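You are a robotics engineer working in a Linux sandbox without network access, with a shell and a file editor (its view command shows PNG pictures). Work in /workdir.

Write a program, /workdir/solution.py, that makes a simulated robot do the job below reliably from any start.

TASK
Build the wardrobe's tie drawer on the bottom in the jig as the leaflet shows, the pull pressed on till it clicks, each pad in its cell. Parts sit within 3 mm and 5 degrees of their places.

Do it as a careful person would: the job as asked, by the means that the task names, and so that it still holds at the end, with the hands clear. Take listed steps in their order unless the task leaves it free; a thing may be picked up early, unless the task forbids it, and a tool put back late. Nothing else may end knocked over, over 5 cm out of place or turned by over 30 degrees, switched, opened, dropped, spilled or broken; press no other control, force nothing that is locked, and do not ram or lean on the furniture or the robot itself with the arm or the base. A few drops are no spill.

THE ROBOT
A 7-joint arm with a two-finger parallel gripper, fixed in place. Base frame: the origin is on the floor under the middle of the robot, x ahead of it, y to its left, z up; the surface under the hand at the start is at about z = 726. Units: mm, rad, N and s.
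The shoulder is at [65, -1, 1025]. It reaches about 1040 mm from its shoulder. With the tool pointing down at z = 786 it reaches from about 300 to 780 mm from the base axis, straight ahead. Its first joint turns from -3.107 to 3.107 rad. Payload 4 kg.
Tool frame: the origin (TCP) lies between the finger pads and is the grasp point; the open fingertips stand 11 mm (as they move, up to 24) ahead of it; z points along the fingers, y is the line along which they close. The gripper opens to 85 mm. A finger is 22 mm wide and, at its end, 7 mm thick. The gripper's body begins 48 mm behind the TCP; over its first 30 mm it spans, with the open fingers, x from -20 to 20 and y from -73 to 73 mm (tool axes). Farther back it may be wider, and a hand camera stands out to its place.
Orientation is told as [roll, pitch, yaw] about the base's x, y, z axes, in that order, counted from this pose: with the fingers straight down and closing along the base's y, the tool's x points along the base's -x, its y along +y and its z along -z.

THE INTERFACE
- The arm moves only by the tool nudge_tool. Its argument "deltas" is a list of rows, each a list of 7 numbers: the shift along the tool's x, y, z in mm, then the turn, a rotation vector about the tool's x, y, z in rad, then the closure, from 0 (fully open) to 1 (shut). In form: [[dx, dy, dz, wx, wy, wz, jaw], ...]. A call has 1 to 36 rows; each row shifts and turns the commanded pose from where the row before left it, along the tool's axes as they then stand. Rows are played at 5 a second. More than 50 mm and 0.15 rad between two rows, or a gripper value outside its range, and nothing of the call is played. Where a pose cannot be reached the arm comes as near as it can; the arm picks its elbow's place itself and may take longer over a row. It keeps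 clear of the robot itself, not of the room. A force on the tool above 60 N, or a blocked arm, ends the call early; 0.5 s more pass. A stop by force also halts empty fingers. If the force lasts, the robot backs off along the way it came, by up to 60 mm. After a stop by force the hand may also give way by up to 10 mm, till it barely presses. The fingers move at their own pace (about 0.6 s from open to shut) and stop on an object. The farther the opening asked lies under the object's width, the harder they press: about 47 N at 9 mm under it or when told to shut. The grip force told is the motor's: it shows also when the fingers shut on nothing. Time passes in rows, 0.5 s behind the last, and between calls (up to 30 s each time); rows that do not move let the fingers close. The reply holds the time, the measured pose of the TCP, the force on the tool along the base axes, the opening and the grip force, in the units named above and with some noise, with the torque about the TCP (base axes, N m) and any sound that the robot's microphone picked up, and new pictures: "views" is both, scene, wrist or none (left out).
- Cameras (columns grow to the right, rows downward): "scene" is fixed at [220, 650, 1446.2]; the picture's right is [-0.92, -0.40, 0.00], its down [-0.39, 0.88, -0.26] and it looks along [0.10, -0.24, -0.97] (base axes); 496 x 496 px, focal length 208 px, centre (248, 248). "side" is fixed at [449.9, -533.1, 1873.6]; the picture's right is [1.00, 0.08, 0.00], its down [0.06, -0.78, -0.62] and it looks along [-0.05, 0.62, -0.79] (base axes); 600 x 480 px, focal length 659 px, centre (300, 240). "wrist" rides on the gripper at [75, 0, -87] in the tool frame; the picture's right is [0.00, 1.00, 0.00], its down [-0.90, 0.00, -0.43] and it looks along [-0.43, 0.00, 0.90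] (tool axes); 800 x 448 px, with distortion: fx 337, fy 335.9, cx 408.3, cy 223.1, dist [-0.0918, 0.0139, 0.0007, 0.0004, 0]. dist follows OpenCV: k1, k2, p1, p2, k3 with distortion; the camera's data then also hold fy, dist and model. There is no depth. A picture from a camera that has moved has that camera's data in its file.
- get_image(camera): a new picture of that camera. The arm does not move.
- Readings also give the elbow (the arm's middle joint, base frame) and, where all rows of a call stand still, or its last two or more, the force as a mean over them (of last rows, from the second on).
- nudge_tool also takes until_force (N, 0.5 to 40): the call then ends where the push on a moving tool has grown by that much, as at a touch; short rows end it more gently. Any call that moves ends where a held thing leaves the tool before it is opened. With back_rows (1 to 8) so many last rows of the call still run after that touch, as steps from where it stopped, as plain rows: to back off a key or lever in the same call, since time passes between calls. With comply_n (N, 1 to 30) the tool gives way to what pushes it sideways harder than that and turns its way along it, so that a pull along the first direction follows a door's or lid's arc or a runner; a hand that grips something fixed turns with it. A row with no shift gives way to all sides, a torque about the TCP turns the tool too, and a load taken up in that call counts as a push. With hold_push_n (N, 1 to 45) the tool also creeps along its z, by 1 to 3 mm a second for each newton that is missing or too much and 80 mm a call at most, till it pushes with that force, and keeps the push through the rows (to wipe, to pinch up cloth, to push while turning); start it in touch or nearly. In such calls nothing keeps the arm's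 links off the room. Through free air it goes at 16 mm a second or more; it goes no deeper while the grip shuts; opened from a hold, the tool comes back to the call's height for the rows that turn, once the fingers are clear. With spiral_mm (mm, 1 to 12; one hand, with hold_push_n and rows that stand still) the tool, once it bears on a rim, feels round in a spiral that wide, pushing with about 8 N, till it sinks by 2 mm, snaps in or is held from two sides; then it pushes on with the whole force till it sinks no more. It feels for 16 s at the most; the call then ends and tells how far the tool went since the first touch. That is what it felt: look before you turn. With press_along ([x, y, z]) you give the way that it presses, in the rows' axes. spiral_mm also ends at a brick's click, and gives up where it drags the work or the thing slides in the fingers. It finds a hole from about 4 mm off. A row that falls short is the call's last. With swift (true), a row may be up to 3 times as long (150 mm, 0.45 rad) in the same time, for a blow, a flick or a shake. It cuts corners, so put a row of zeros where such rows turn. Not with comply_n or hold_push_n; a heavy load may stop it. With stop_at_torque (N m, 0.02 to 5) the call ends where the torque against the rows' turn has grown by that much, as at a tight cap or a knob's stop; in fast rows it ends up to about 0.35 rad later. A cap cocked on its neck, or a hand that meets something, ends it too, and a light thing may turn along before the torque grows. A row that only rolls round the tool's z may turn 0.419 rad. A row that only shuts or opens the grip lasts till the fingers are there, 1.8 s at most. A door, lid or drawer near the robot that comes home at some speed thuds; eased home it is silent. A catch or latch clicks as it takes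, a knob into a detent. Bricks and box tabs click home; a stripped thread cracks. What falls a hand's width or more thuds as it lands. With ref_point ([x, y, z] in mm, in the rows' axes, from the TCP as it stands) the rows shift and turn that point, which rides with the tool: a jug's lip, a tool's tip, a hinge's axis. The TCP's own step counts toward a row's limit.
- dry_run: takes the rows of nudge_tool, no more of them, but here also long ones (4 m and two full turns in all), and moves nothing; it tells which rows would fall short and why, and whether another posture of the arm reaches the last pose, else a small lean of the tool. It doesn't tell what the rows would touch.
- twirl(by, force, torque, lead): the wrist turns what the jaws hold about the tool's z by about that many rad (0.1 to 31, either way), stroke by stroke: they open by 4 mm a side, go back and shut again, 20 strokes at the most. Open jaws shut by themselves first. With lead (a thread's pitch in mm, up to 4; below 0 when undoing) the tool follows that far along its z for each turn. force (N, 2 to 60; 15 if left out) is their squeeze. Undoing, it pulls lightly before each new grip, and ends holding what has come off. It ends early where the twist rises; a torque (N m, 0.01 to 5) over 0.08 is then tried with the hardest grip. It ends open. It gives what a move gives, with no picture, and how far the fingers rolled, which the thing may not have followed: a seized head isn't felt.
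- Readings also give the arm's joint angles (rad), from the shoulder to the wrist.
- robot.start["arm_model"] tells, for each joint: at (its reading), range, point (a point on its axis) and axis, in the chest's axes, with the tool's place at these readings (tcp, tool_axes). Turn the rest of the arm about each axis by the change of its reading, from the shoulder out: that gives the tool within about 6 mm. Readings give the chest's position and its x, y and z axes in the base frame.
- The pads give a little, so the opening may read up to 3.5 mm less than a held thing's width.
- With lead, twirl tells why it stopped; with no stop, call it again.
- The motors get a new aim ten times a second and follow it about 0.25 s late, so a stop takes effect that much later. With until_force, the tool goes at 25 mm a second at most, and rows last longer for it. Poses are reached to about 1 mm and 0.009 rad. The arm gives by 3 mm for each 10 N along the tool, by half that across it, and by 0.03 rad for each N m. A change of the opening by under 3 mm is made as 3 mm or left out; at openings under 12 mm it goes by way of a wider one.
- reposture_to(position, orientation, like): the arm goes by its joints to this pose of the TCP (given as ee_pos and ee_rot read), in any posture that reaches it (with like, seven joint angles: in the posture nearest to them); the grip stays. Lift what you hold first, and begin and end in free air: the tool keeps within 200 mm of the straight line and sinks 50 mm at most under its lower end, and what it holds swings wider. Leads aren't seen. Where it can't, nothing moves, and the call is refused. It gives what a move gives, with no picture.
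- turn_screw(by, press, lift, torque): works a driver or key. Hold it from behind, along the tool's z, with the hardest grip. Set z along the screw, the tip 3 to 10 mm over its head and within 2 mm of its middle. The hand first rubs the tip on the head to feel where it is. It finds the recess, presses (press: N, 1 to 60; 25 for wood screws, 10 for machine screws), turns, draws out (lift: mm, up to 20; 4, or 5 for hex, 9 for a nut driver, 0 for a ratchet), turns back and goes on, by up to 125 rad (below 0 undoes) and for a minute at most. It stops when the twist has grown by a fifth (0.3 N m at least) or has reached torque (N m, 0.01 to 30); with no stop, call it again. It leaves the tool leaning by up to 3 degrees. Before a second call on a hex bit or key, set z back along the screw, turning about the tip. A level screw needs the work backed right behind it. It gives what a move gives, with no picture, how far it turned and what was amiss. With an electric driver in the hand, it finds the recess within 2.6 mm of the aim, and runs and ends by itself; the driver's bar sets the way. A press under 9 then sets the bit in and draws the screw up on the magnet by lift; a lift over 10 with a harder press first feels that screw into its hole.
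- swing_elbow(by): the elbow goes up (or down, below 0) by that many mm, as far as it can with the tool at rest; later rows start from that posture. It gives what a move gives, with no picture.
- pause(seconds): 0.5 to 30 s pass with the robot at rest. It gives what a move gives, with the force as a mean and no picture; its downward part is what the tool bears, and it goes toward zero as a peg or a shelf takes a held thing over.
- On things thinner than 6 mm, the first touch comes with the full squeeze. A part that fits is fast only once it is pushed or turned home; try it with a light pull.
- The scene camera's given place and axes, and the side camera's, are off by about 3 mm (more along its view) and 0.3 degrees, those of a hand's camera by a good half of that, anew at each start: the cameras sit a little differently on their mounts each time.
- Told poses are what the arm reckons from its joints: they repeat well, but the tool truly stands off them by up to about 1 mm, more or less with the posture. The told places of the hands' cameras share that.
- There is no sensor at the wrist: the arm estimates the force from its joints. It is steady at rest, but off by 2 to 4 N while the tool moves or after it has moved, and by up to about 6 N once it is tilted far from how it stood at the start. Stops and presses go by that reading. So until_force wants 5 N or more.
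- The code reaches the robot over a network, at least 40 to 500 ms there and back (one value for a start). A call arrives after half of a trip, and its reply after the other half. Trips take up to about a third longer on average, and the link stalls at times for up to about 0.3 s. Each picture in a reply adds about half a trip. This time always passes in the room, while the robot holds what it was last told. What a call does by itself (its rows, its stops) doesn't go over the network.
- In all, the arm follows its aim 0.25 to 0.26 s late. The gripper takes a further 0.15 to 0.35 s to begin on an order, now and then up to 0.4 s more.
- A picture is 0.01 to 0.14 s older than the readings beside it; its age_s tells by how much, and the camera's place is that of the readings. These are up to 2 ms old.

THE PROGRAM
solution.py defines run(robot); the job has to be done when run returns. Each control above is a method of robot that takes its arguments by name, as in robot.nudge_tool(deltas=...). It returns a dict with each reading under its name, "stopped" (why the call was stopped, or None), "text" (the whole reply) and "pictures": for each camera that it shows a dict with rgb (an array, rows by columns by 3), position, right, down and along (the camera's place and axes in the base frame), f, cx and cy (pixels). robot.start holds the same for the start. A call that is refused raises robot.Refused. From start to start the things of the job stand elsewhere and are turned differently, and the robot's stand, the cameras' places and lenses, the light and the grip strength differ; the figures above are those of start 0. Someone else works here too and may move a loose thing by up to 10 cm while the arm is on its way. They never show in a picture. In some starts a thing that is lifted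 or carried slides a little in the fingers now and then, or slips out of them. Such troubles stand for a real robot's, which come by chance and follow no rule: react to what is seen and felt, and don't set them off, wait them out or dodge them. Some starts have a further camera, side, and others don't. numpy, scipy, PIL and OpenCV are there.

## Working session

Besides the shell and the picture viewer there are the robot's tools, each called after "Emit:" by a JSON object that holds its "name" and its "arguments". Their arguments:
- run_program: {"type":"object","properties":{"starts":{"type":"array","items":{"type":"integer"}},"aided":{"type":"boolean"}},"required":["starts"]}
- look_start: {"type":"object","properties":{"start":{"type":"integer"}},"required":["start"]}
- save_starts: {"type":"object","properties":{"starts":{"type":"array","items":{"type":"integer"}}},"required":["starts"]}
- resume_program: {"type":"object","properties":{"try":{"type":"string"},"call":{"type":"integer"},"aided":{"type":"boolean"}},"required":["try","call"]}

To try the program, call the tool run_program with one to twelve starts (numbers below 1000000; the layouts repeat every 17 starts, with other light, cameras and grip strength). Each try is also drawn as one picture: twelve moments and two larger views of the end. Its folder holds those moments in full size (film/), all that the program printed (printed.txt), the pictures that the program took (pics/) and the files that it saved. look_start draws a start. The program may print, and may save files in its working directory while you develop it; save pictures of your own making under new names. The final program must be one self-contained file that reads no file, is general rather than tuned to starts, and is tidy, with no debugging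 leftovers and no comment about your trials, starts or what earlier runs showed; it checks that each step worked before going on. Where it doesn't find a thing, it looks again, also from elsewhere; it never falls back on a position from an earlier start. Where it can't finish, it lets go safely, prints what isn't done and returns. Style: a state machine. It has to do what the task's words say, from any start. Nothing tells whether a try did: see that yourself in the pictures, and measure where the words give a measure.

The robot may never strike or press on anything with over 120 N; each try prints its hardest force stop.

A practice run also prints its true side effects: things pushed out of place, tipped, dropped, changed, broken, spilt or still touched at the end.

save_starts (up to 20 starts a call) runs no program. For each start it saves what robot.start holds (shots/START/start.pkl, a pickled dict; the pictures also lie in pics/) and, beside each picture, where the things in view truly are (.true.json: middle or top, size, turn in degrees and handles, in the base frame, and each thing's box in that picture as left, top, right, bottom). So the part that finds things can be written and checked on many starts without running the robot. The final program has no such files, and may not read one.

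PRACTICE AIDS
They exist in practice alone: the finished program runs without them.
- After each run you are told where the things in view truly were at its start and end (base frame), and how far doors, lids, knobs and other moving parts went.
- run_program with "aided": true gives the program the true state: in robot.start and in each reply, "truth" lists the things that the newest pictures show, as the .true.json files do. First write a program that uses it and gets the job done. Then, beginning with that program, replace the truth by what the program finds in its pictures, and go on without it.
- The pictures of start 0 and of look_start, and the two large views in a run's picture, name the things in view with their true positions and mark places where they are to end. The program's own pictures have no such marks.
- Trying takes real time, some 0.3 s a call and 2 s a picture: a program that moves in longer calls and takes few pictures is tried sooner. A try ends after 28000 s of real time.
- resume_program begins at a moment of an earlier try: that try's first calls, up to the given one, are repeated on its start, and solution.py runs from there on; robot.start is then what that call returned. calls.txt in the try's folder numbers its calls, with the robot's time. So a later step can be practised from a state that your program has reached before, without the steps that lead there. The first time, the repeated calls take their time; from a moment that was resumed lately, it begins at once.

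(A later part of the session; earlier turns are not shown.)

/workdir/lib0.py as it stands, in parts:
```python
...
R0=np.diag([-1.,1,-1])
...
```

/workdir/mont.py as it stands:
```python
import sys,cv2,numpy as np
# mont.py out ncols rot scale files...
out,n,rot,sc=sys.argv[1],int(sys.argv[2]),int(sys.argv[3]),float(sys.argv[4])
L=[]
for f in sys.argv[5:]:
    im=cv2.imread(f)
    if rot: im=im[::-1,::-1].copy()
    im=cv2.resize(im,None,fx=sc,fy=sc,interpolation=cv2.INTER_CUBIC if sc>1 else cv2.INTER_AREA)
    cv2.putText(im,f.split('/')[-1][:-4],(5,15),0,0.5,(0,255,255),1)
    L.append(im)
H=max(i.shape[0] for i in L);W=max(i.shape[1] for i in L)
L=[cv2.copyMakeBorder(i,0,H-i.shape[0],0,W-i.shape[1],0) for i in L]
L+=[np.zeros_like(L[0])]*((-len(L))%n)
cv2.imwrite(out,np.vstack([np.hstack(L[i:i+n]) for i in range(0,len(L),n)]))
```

```bash
cd /workdir; P=runs/004_start1/pics; head -c 3500 runs/004_start1/printed.txt; F=($(ls $P/*wrist.png)); echo ${#F[@]}; python3 mont.py tmp/a.png 2 0 1.2 ${F[@]:1:8};  python3 mont.py tmp/b.png 2 0 1.2 ${F[@]:9:8}; python3 mont.py tmp/c.png 2 0 1.2 ${F[@]:19:7} ${F[@]:17:1}; python3 mont.py tmp/d.png 2 0 1.2 ${F[@]:27:6}
```

```text
go [ 458.1  -38.3 1083.9] err [-0.5 -0.1  0.5] [0. 0. 0.] F [-1.4, 0.9, 0.0] op 85.1 None t 1.4
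repost [-0.13  0.11  0.    1.63 -0.    1.4   0.13] [-0.047, 0.11, 0.093, 1.632, -0.01, 1.398, 0.14] err [-0.2  0.3  0.1] [-0.002  -0.002   0.0004] 8.7
clock: 8.7
ee_pos: [414.8, -44.7, 1080.1]
ee_rot: [0.002, 0.002, 3.142]
wrist_force: [-1.5, 0.6, 0.1]
torque: [-0.24, -0.53, 0.01]
opening: 85.1
grasp_force: 0.1
joint angles: [-0.047, 0.11, 0.093, 1.632, -0.01, 1.398, 0.14]
elbow: [106.9, -8.1, 1443.1]
chest position: [0.1, 0.0, 1024.9]
chest axes: [[1.0, 0.0, 0.0], [0.0, 1.0, 0.0], [0.0, 0.0, 1.0]]
go [ 415.  -45. 1080.] err [-0.2  0.4  0.1] [-0.002  -0.002   0.0006] F [-1.5, 0.6, 0.2] op 85.1 None t 9.6
go [386.2 -45.  930.5] err [-0.02 -0.5   0.21] [-0.0027 -0.0037  0.0023] F [-0.8, -0.2, -0.1] op 85.1 None t 12.0
 (0, 0, 741) [-0.08, -0.026, 0.148, 2.442, -0.304, 0.311, 0.503]
go [438.9 -45.  861.7] err [-0.4  -0.1  -0.49] [-0.002  -0.002   0.0016] F [-1.6, 0.2, -0.6] op 85.1 None t 13.9
 (0, 0, 741) [-0.033, 0.424, 0.117, 2.004, -0.072, 0.716, 0.195]
go [438.8  76.  798.5] err [-0.2  -0.1   0.02] [-0.002  -0.004   0.0016] F [-0.3, 0.1, 0.6] op 85.1 None t 15.9
 (-121, 30, 741) [0.267, 0.567, 0.098, 2.047, -0.098, 0.529, -0.098]
go [438.8  76.  857.5] err [ 0.1  -0.3   0.22] [-0.002  -0.004   0.0016] F [-1.4, -0.1, -0.4] op 85.1 None t 17.4
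 (-121, 30, 800) [0.283, 0.44, 0.117, 1.991, -0.073, 0.71, -0.12]
go [456.2 185.  828.9] err [-0.05  0.1   0.01] [-0.0039  0.0045 -0.0023] F [-0.9, 0.5, -1.1] op 85.1 None t 19.2
 (-230, 60, 783) [0.625, 0.52, 0.182, 2.009, -0.021, 0.471, -0.457]
go [336.2 185.  828.9] err [ 0.25 -0.8   0.11] [-0.002   0.0005 -0.0039] F [-1.8, 0.3, 0.3] op 85.1 None t 20.9
 (-230, -60, 783) [0.908, 0.375, 0.278, 2.328, 0.024, 0.314, -0.682]
go [496.2 285.  840.9] err [ 0.35 -0.2   0.21] [-0.002   0.0015 -0.0039] F [-1.5, -0.3, 0.5] op 85.1 None t 23.1
 (-330, 100, 795) [0.773, 0.639, 0.208, 1.702, -0.033, 0.67, -0.593]
go [396.2 285.  840.9] err [-0.05 -0.6  -0.49] [-0.002   0.0005 -0.0039] F [0.6, 0.8, 0.8] op 85.1 None t 24.9
 (-330, 0, 795) [0.967, 0.517, 0.25, 1.965, 0.0, 0.548, -0.759]
go [296.2 285.  840.9] err [-0.15 -0.5  -0.19] [-0.002   0.0005 -0.0019] F [0.0, 0.7, -0.8] op 85.1 None t 26.6
 (-330, -100, 795) [1.236, 0.419, 0.309, 2.168, 0.044, 0.475, -0.998]
go [385.9 235.  944.5] err [ 0.3  -0.6   0.31] [-0.0018 -0.0017  0.0007] F [-0.4, 0.1, -2.3] op 85.1 None t 28.6
 (-280, 0, 795) [1.356, 0.188, 0.562, 2.154, 0.412, 0.562, -1.136]
go [567.7 185.  830.4] err [ 0.   -0.4  -0.16] [ 0.0025  0.0031 -0.0001] F [-1.6, 1.5, 0.4] op 85.1 None t 31.9
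 (-230, 90, 760) [0.286, 1.272, 0.127, 0.506, -0.267, 1.965, -0.237]
go [537.5 185.  938.8] err [-0.1  -0.3   0.05] [0.004  0.     0.0036] F [-1.8, 0.1, -0.9] op 85.1 None t 34.2
 (-230, 90, 800) [0.487, 0.567, 0.201, 1.44, -0.12, 1.145, -0.264]
go [415.  103.7 835.6] err [ 0.3  -0.17  0.74] [ 0.0004 -0.0017  0.0002] F [-0.5, 0.9, 0.2] op 85.1 None t 37.7
 (-205, 0, 760) [0.047, 0.548, 0.264, 2.142, -0.948, 0.841, -0.599]
go [415.  275.3 855.8] err [ 0.2  -0.32  0.97] [-0.0015 -0.001  -0.002 ] F [-1.2, 1.4, -1.0] op 85.1 None t 40.0
 (-330, 0, 790) [1.033, 0.578, 0.691, 1.904, -0.723, 0.831, -1.497]
go [434.6 310.  901.7] err [ 0.4  -0.2   0.74] [ 0.     -0.003   0.0004] F [0.7, 0.9, -0.4] op 85.1 None t 43.6
 (-355, 0, 790) [0.951, 0.571, 0.408, 1.602, -0.253, 1.018, -0.468]
go [424.4 363.2 835.4] err [ 0.22 -0.18  0.77] [-0.0021  0.0004  0.0013] F [-1.7, 0.6, 1.1] op33
```

View /workdir/tmp/a.png

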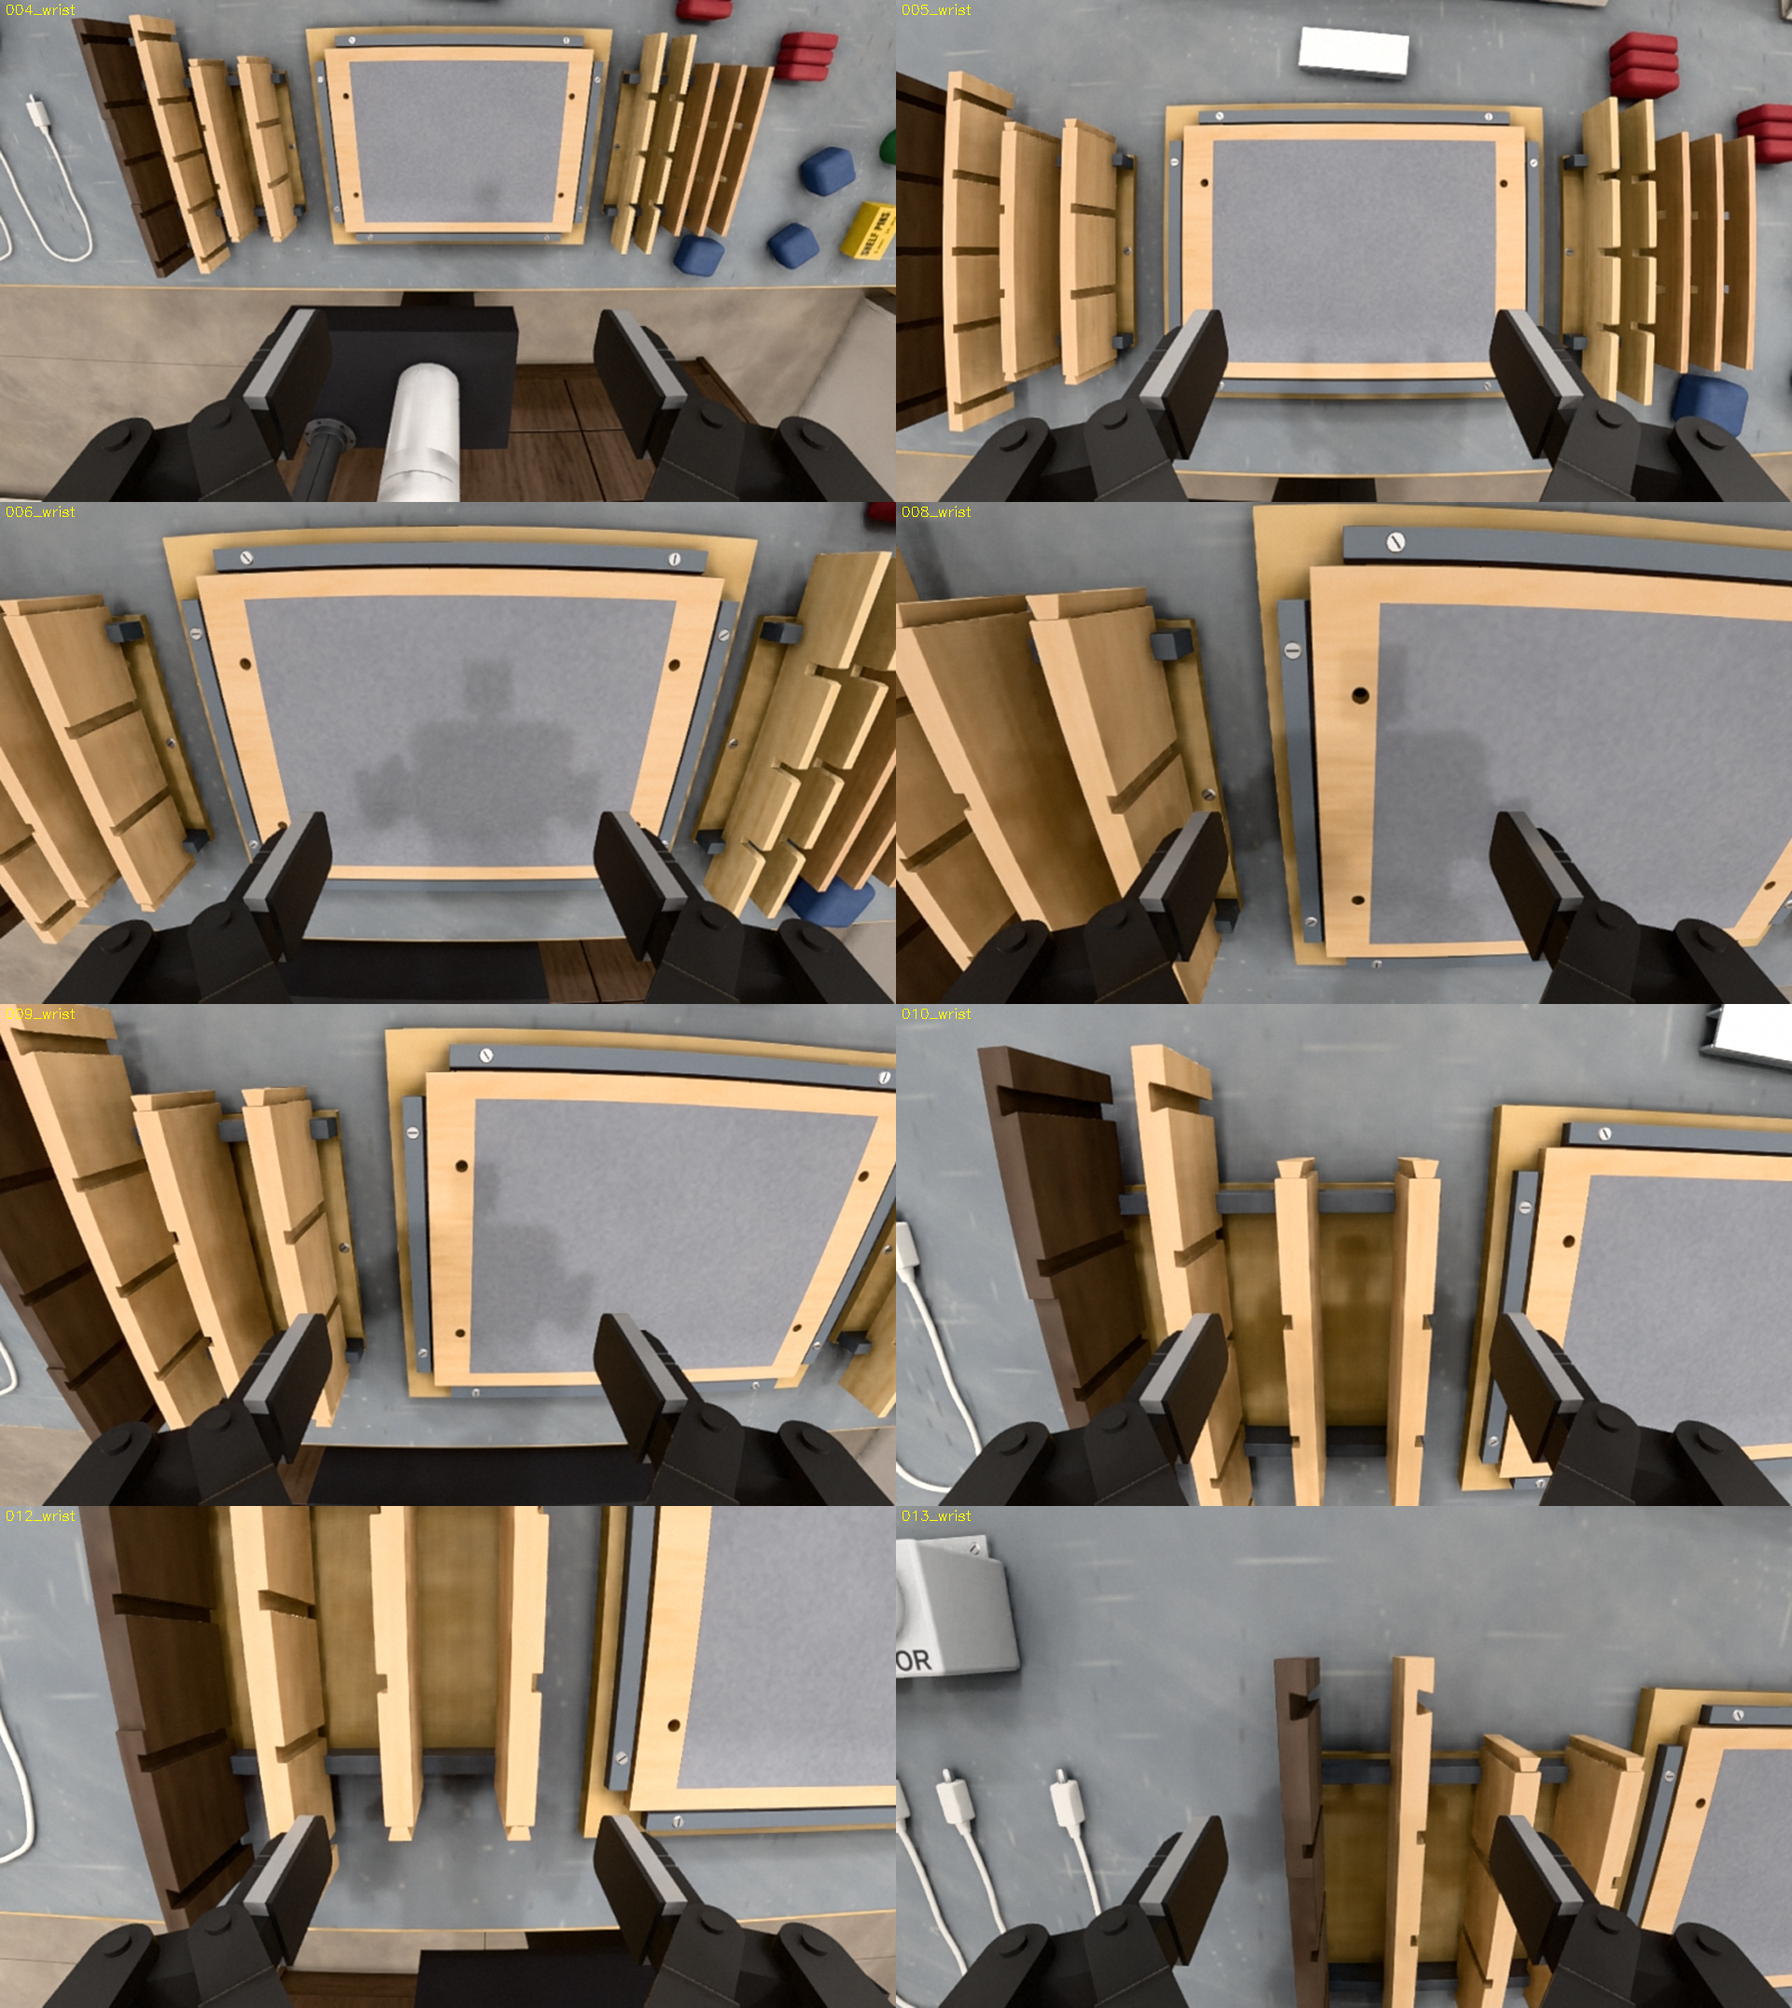

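View /workdir/tmp/b.png

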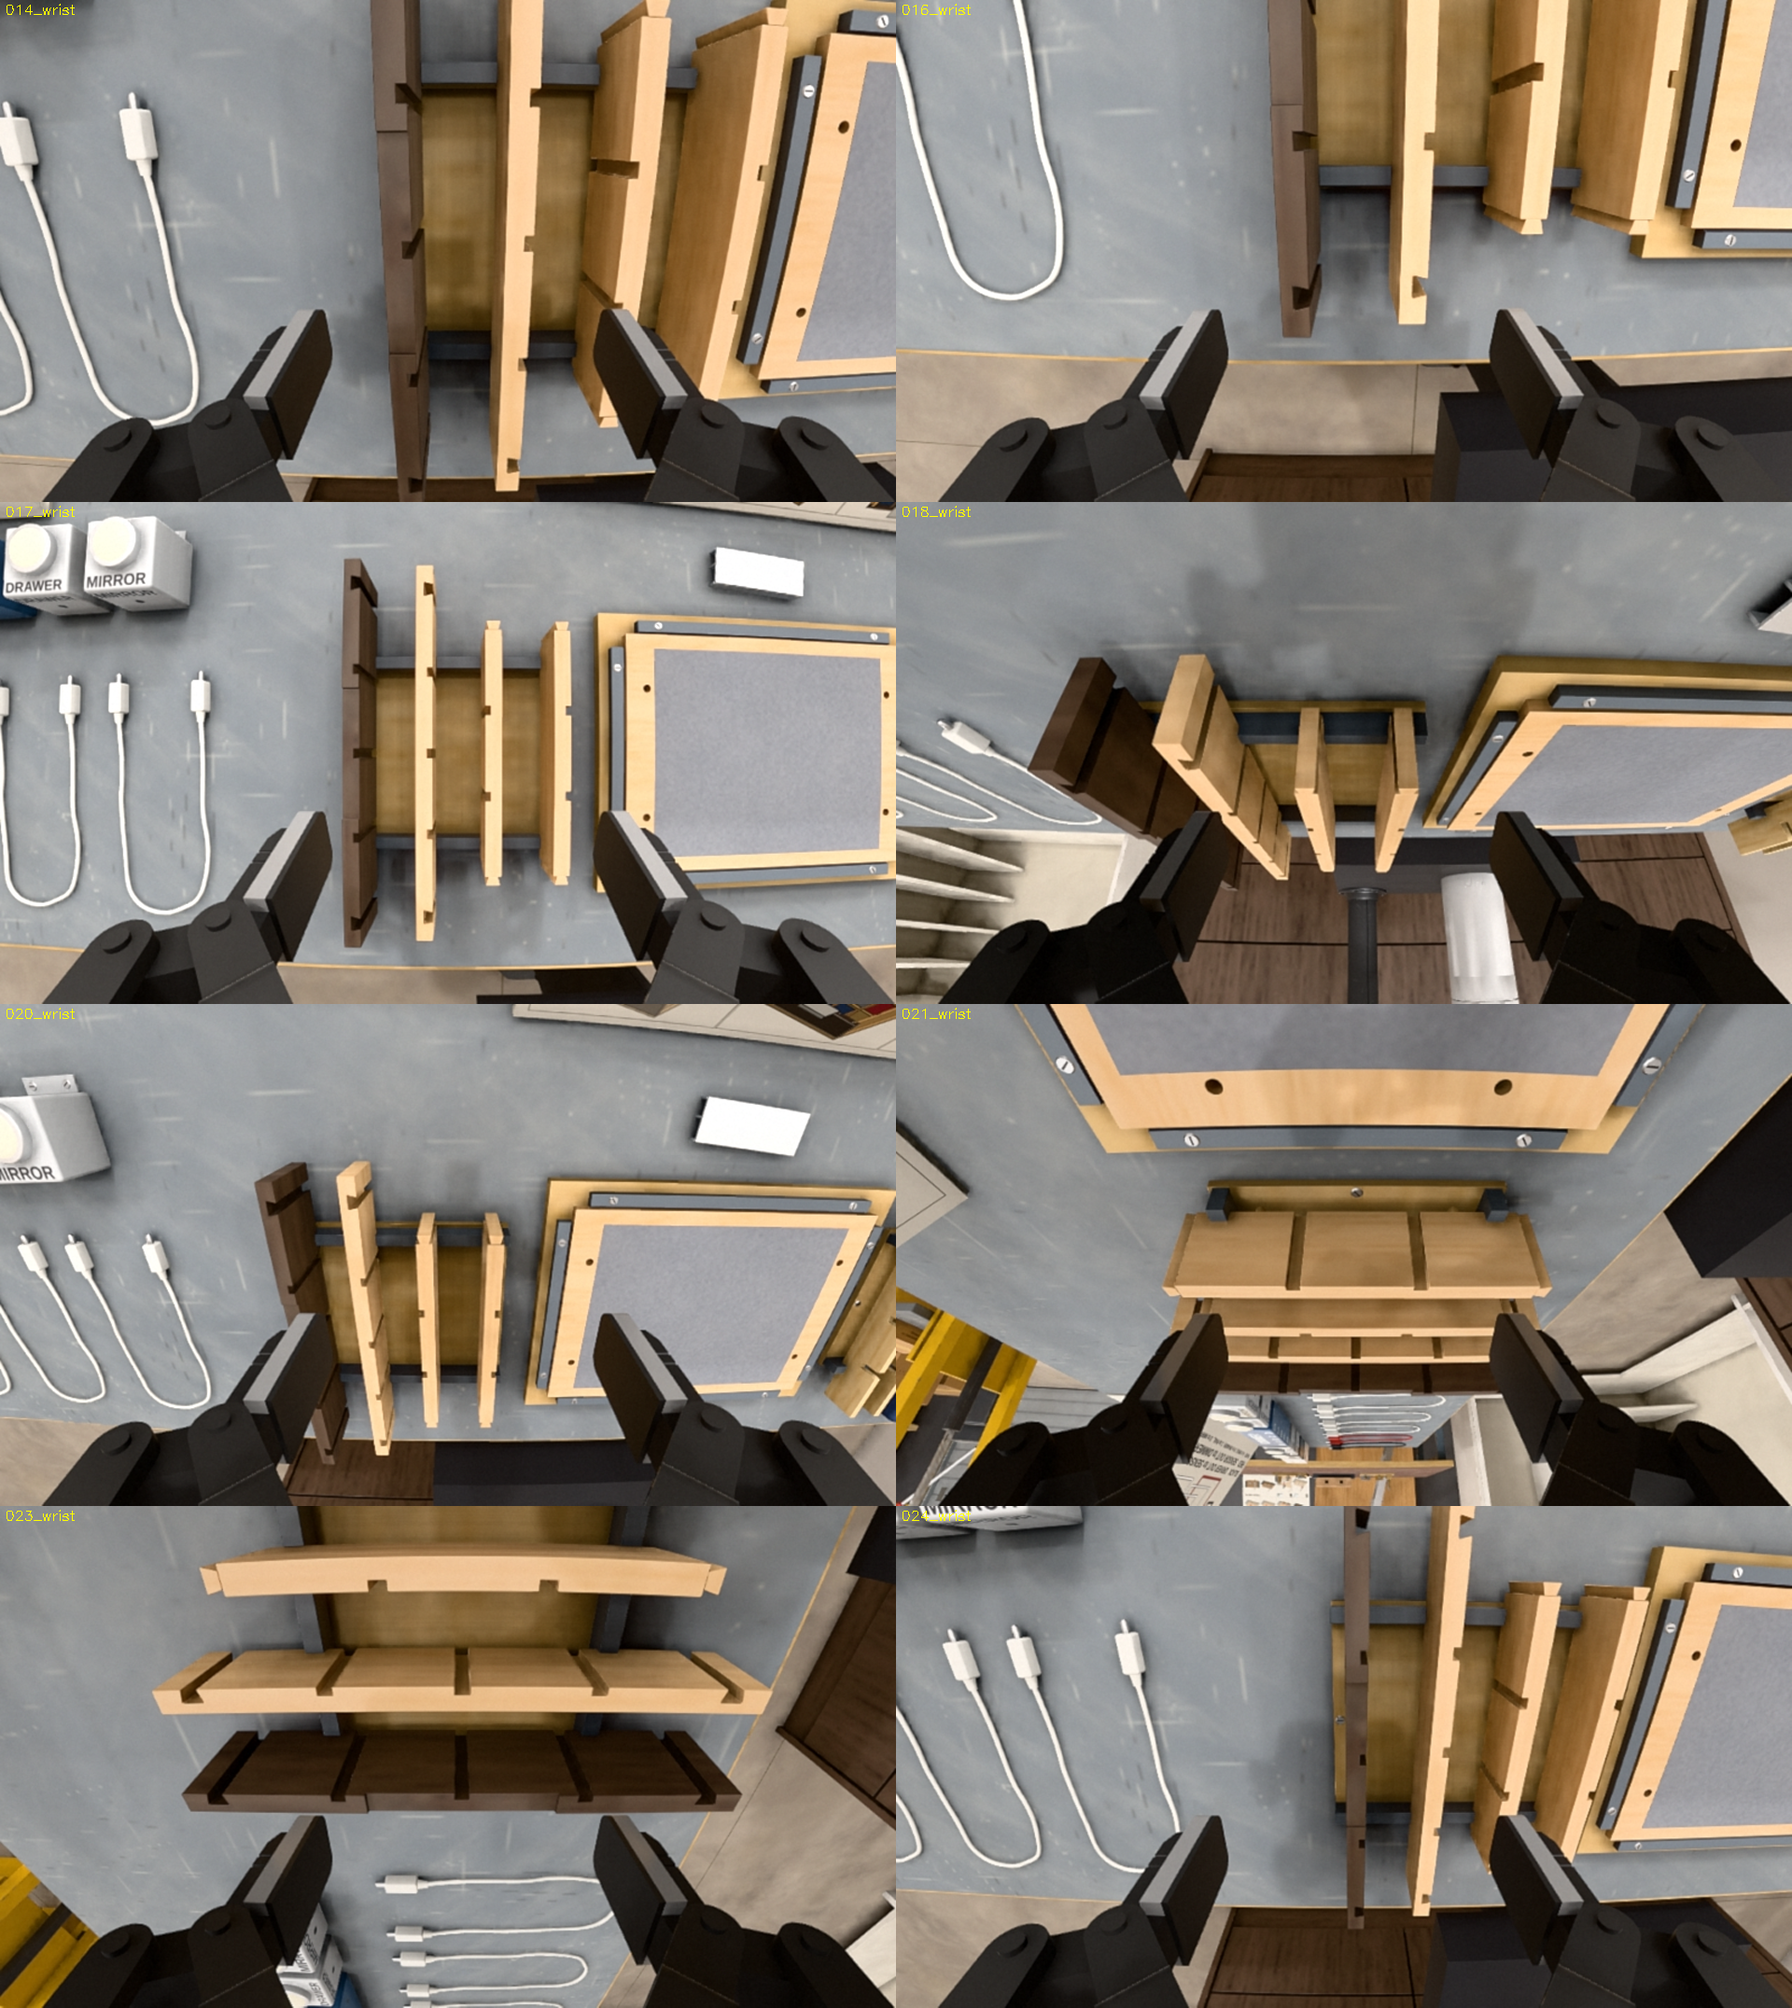

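View /workdir/tmp/c.png

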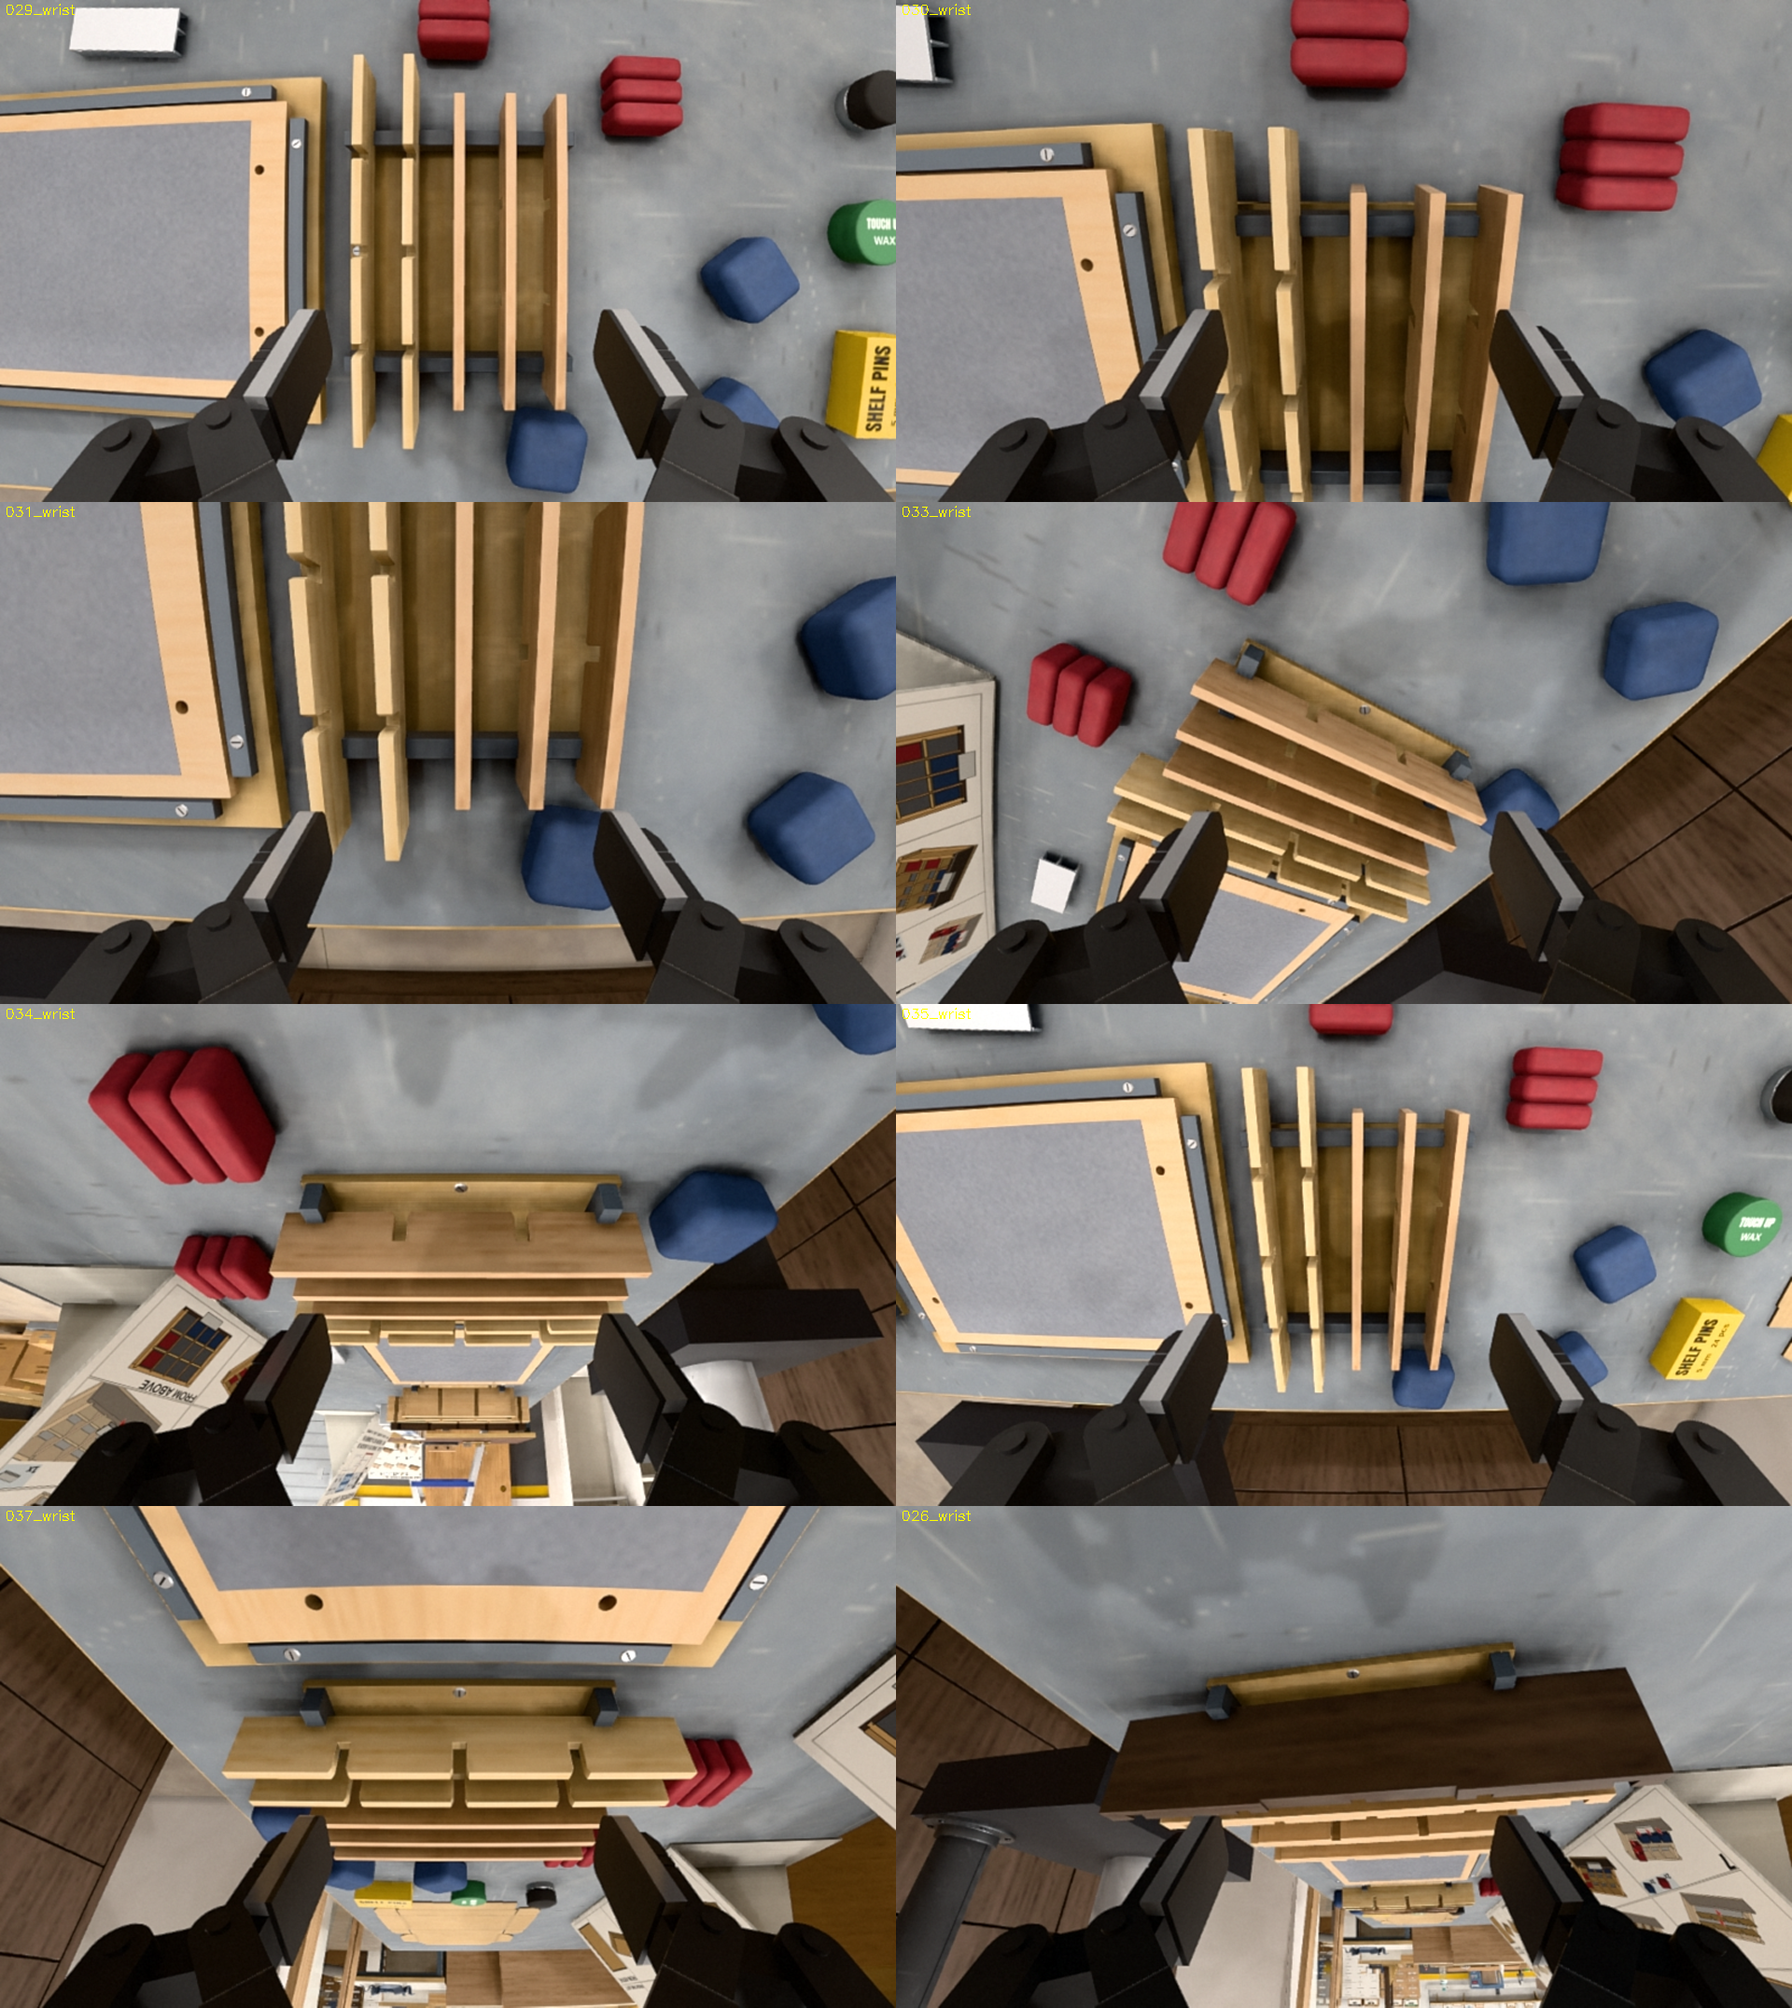

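View /workdir/tmp/d.png

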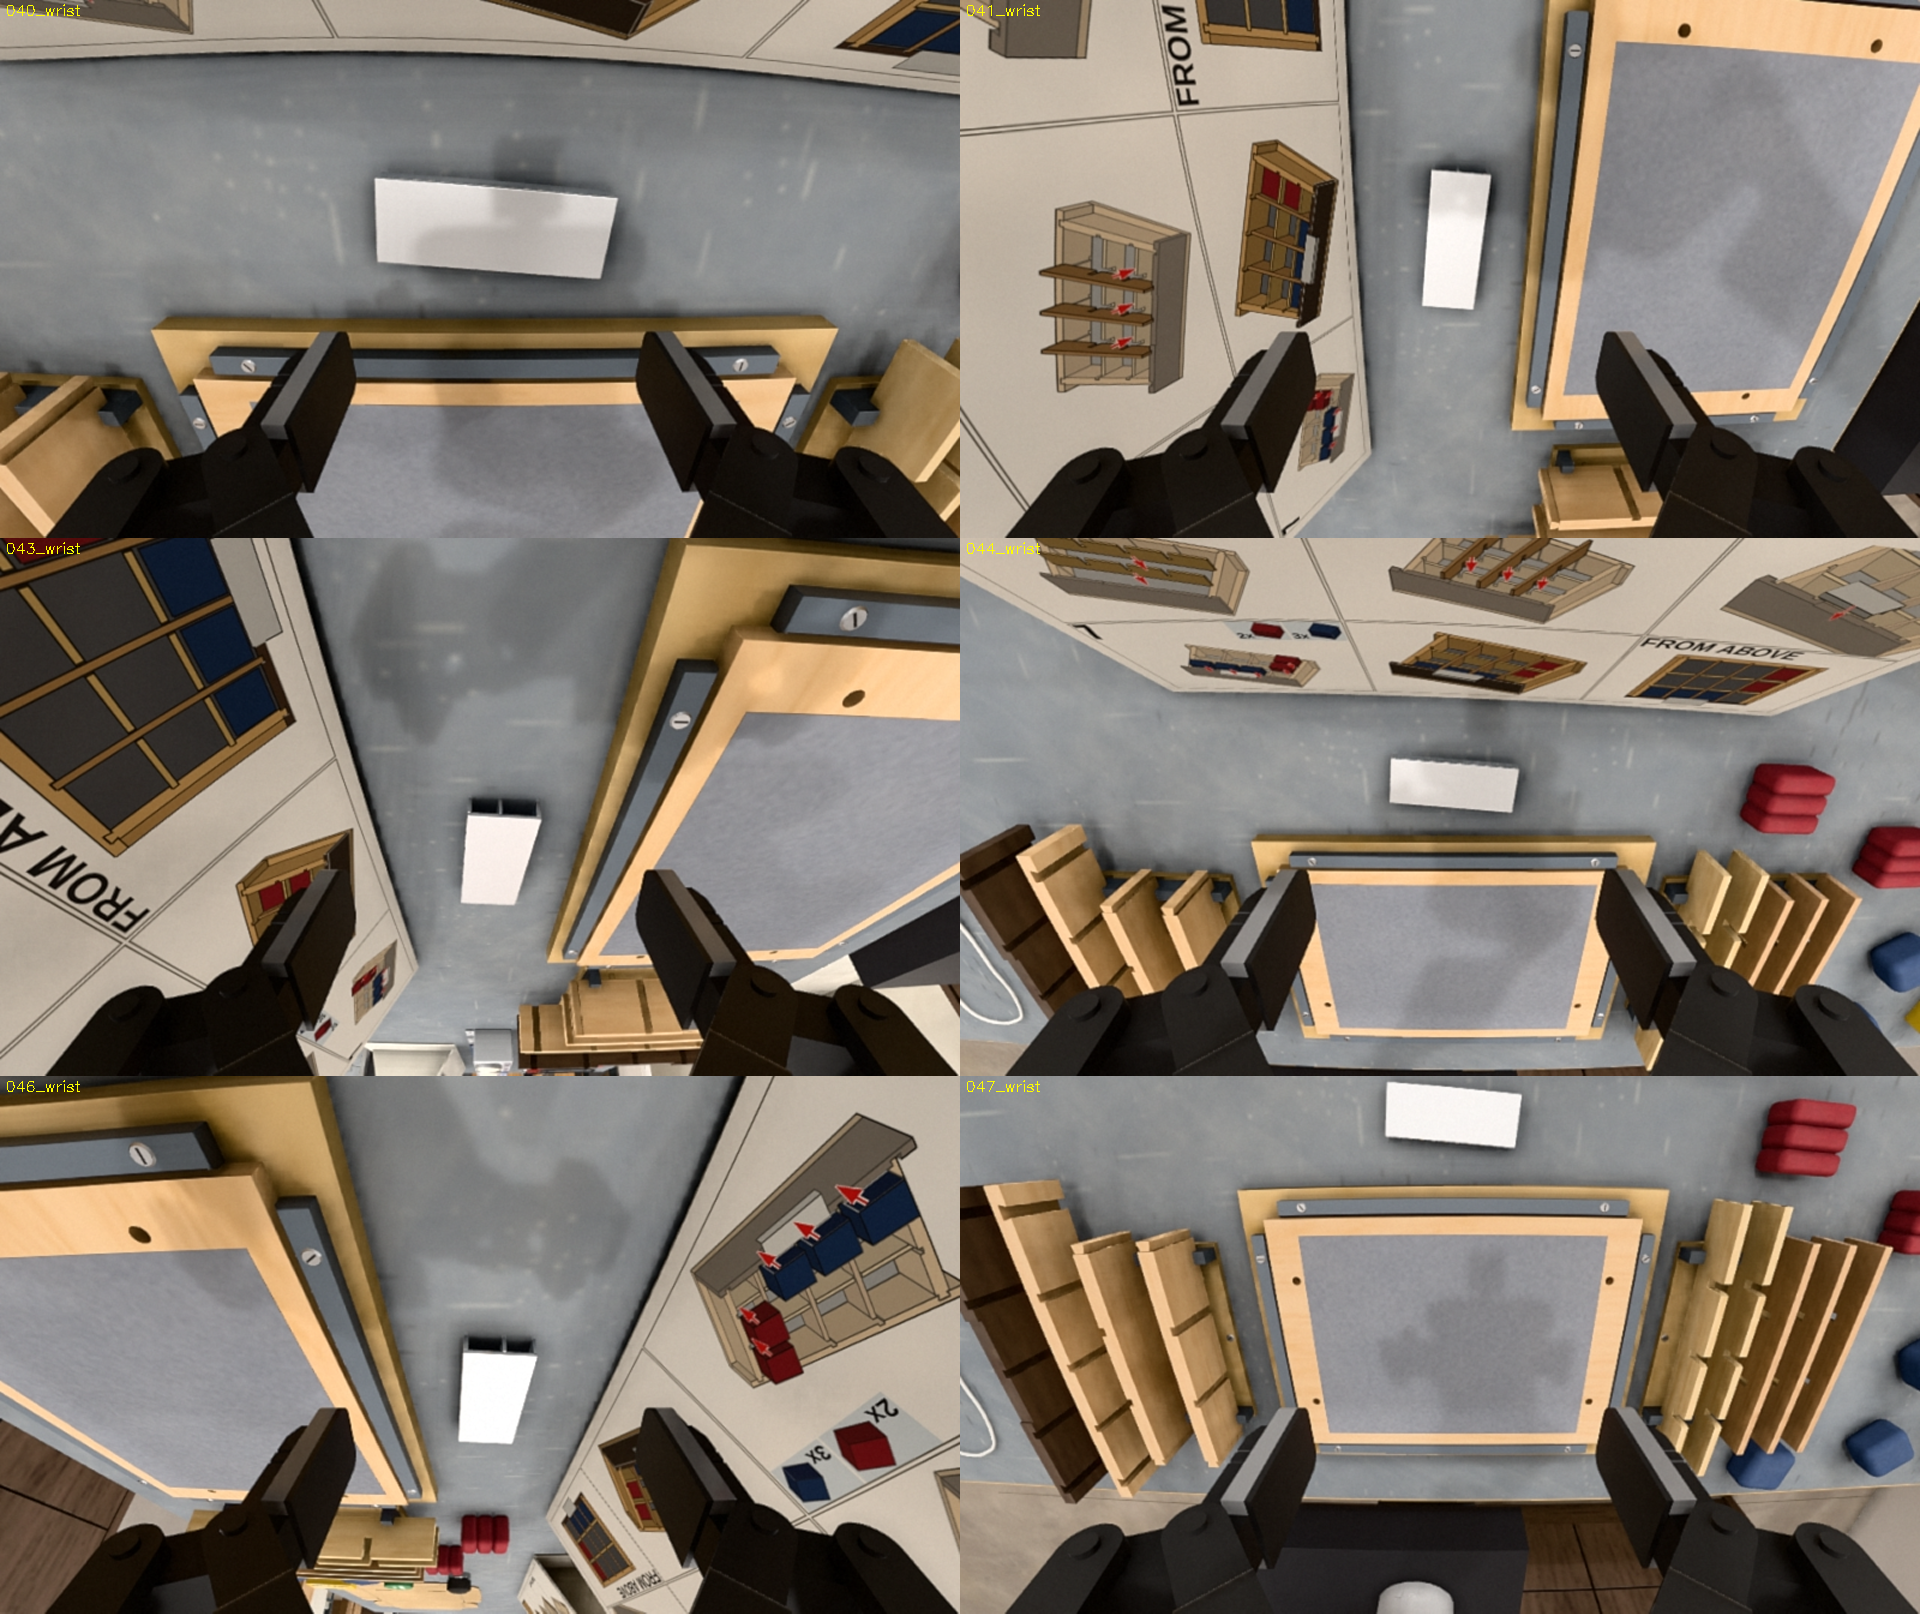

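```bash
cd /workdir; cat > vis0.py <<'E'
import numpy as np, cv2, json, glob
from scipy.spatial.transform import Rotation as Rot
from scipy.ndimage import map_coordinates, gaussian_filter1d
from scipy.optimize import least_squares
def Rz(a): return Rot.from_euler('z',a).as_matrix()
class View:
    def __init__(s,pic):
        s.rgb=pic['rgb']; s.img=s.rgb.astype(np.float32)
        M=np.array([pic['right'],pic['down'],pic['along']],float).T
        u,_,vt=np.linalg.svd(M); s.R0=u@vt; s.p0=np.array(pic['position'],float)
        s.R,s.p=s.R0,s.p0
        s.fx=pic['f']; s.fy=pic.get('fy',pic['f']); s.cx=pic['cx']; s.cy=pic['cy']
        s.dist=np.array(pic.get('dist',np.zeros(5)),float)
    def mount(s,h):
        s.p=s.p0+s.R0@h[:3]; s.R=s.R0@Rot.from_rotvec(h[3:6]).as_matrix(); return s
    def project(s,P):
        c=(np.asarray(P,float)-s.p)@s.R
        z=np.maximum(c[...,2],1e-3); x=c[...,0]/z; y=c[...,1]/z
        k1,k2,p1,p2,k3=s.dist; r2=x*x+y*y; g=1+r2*(k1+r2*(k2+r2*k3))
        return np.stack([s.fx*(x*g+2*p1*x*y+p2*(r2+2*x*x))+s.cx,s.fy*(y*g+p1*(r2+2*y*y)+2*p2*x*y)+s.cy],-1)
    def sample(s,uv):
        return np.stack([map_coordinates(s.img[...,k],[uv[...,1]+OFF,uv[...,0]+OFF],order=1,mode='nearest') for k in range(3)],-1)
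OFF=-0.5
def load(f):
    d=json.load(open(f.replace('.png','.json'))); d['rgb']=cv2.imread(f)[:,:,::-1].copy(); return View(d)
def rect(v,o,ex,ey,w,h,res):
    X,Y=np.meshgrid(np.arange(-w/2,w/2,res),np.arange(h/2,-h/2,-res))
    uv=v.project(np.array(o)+X[...,None]*np.array(ex)+Y[...,None]*np.array(ey)).astype(np.float32)
    return cv2.remap(v.rgb,uv[...,0]+OFF,uv[...,1]+OFF,cv2.INTER_CUBIC)[:,:,::-1].copy()
def grid(im,w,h,res,ox=0,oy=0,st=5):
    for x in np.arange(np.ceil((ox-w/2)/st)*st,ox+w/2,st):
        u=int(round((x-ox+w/2)/res)); cv2.line(im,(u,0),(u,6),(0,255,0),1); cv2.putText(im,f'{x:.0f}',(u-10,18),0,0.35,(0,255,0),1)
        for y in np.arange(np.ceil((oy-h/2)/st)*st,oy+h/2,st):
            cv2.circle(im,(u,int(round((oy+h/2-y)/res))),1,(0,255,0),-1)
    for y in np.arange(np.ceil((oy-h/2)/st)*st,oy+h/2,st):
        cv2.putText(im,f'{y:.0f}',(0,int(round((oy+h/2-y)/res))+4),0,0.35,(0,255,0),1)
    return im
E
cat > geo1.py <<'E'
from vis0 import *
P='runs/004_start1/pics/'
J=Rz(-np.pi/2); c=np.array([415.,-45,0])
def W(p): return np.asarray(p)@J.T+c
Vs=[load(P+f'{n:03d}_wrist.png') for n in (4,5,6,8,9,17,20,21,29,30,31,35,37,41,43,44,46,47)]
def occl(uv):
    u,v=uv[...,0]-408,uv[...,1]
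    return ((v>268)&(np.abs(u)>105)&(np.abs(u)<150+(v-268)*2))|(uv[...,0]<8)|(uv[...,0]>792)|(v<8)|(v>440)
def model(g):
    fx,fy,hx,hy=g[:4]
    pts=[];nr=[]
    for s in(-1,1):
        for t in np.linspace(-.92,.92,25):
            pts+= [(s*fx,t*fy,741+g[4]),(t*fx,s*fy,741+g[4])]; nr+=[(s,0,0),(0,s,0)]
    for sx in(-1,1):
        for sy in(-1,1):
            for a in np.linspace(0,2*np.pi,12,endpoint=False):
                pts.append((sx*hx+g[5]*np.cos(a),sy*hy+g[5]*np.sin(a),741+g[4])); nr.append((np.cos(a),np.sin(a),0))
    return np.array(pts),np.array(nr,float)
x=np.r_[np.zeros(6),114,89,121,60,0,3.4,0,0,0]
def WW(p,x): return (np.asarray(p)@Rz(x[14]).T+[x[12],x[13],0])@J.T+c
for rng in (9,6,3,2,2):
    obs=[]
    pts,nr=model(x[6:])
    for v in Vs:
        v.mount(x); uv=v.project(WW(pts,x)); t=np.cross(nr,[0,0,1.])
        tt=v.project(WW(pts+t*.1,x))-uv; n=np.stack([tt[:,1],-tt[:,0]],1); n/=np.linalg.norm(n,axis=1)[:,None]
        n*=np.sign(((v.project(WW(pts+nr*.1,x))-uv)*n).sum(1))[:,None]
        s=np.arange(-rng-1,rng+1.01,.25)
        pr=v.sample(uv[:,None]+s[None,:,None]*n[:,None]); pr=pr[...,0]*.7+pr[...,1]*.3
        g=gaussian_filter1d(pr,2.5,axis=1,order=1,mode='nearest')*4
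        k=np.clip(g.argmax(1),1,len(s)-2); i=np.arange(len(k))
        a,b,cc=g[i,k-1],g[i,k],g[i,k+1]; d=s[k]+.25*np.clip(.5*(a-cc)/(a-2*b+cc-1e-9),-1,1)
        ok=(b>8)&~occl(uv)&(np.abs(d)<rng)
        if rng>5: ok[100:]=False
        obs.append((ok,uv+d[:,None]*n,n))
    def res(x,split=False):
        pts,_=model(x[6:]); r=[]
        for v,(ok,q,n) in zip(Vs,obs):
            r.append(((v.mount(x).project(WW(pts,x))-q)*n).sum(1)[ok])
        return r if split else np.concatenate(r+[(x[8:12]-[121,60,0,3.4])*.01])
    x=least_squares(res,x,loss='cauchy',f_scale=.5,x_scale=np.r_[1,1,1,.003,.003,.003,np.ones(8),.003]).x
    print(np.round(x,4))
print([ (len(r),round(float(np.median(np.abs(r))),2)) for r in res(x,True)])
np.save('tmp/h004.npy',x)
E
python3 geo1.py
```

```text
[-1.784200e+00 -5.958000e-01  2.770800e+00  1.500000e-03  1.000000e-03
 -7.000000e-04  1.134431e+02  8.940580e+01  1.210000e+02  6.000000e+01
  5.890000e-02  3.400000e+00  3.685000e-01 -7.934000e-01 -3.000000e-04]
[-1.784500e+00 -6.074000e-01  2.767500e+00  1.400000e-03  1.000000e-03
 -8.000000e-04  1.134491e+02  8.941720e+01  1.210000e+02  6.000000e+01
  5.880000e-02  3.400000e+00  3.631000e-01 -8.113000e-01 -3.000000e-04]
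[-1.773200e+00 -6.361000e-01  2.779500e+00  1.300000e-03  9.000000e-04
 -8.000000e-04  1.134502e+02  8.941630e+01  1.196698e+02  5.451970e+01
  3.790000e-02  8.579000e-01  3.543000e-01 -8.038000e-01 -3.000000e-04]
[-1.789100e+00 -6.287000e-01  2.775600e+00  1.300000e-03  1.000000e-03
 -8.000000e-04  1.134534e+02  8.941840e+01  1.197373e+02  5.469100e+01
  4.100000e-02  2.711400e+00  3.635000e-01 -8.131000e-01 -3.000000e-04]
[-1.758300e+00 -5.679000e-01  2.730600e+00  1.500000e-03  9.000000e-04
 -8.000000e-04  1.134622e+02  8.941450e+01  1.199073e+02  5.493650e+01
  2.530000e-02  3.172600e+00  3.623000e-01 -8.088000e-01 -3.000000e-04]
[(148, 0.14), (106, 0.17), (104, 0.12), (89, 0.42), (132, 0.14), (114, 0.16), (110, 0.24), (52, 0.17), (66, 0.12), (33, 0.2), (40, 0.13), (101, 0.11), (53, 0.2), (100, 0.16), (46, 0.17), (84, 0.18), (56, 0.24), (119, 0.11)]
```

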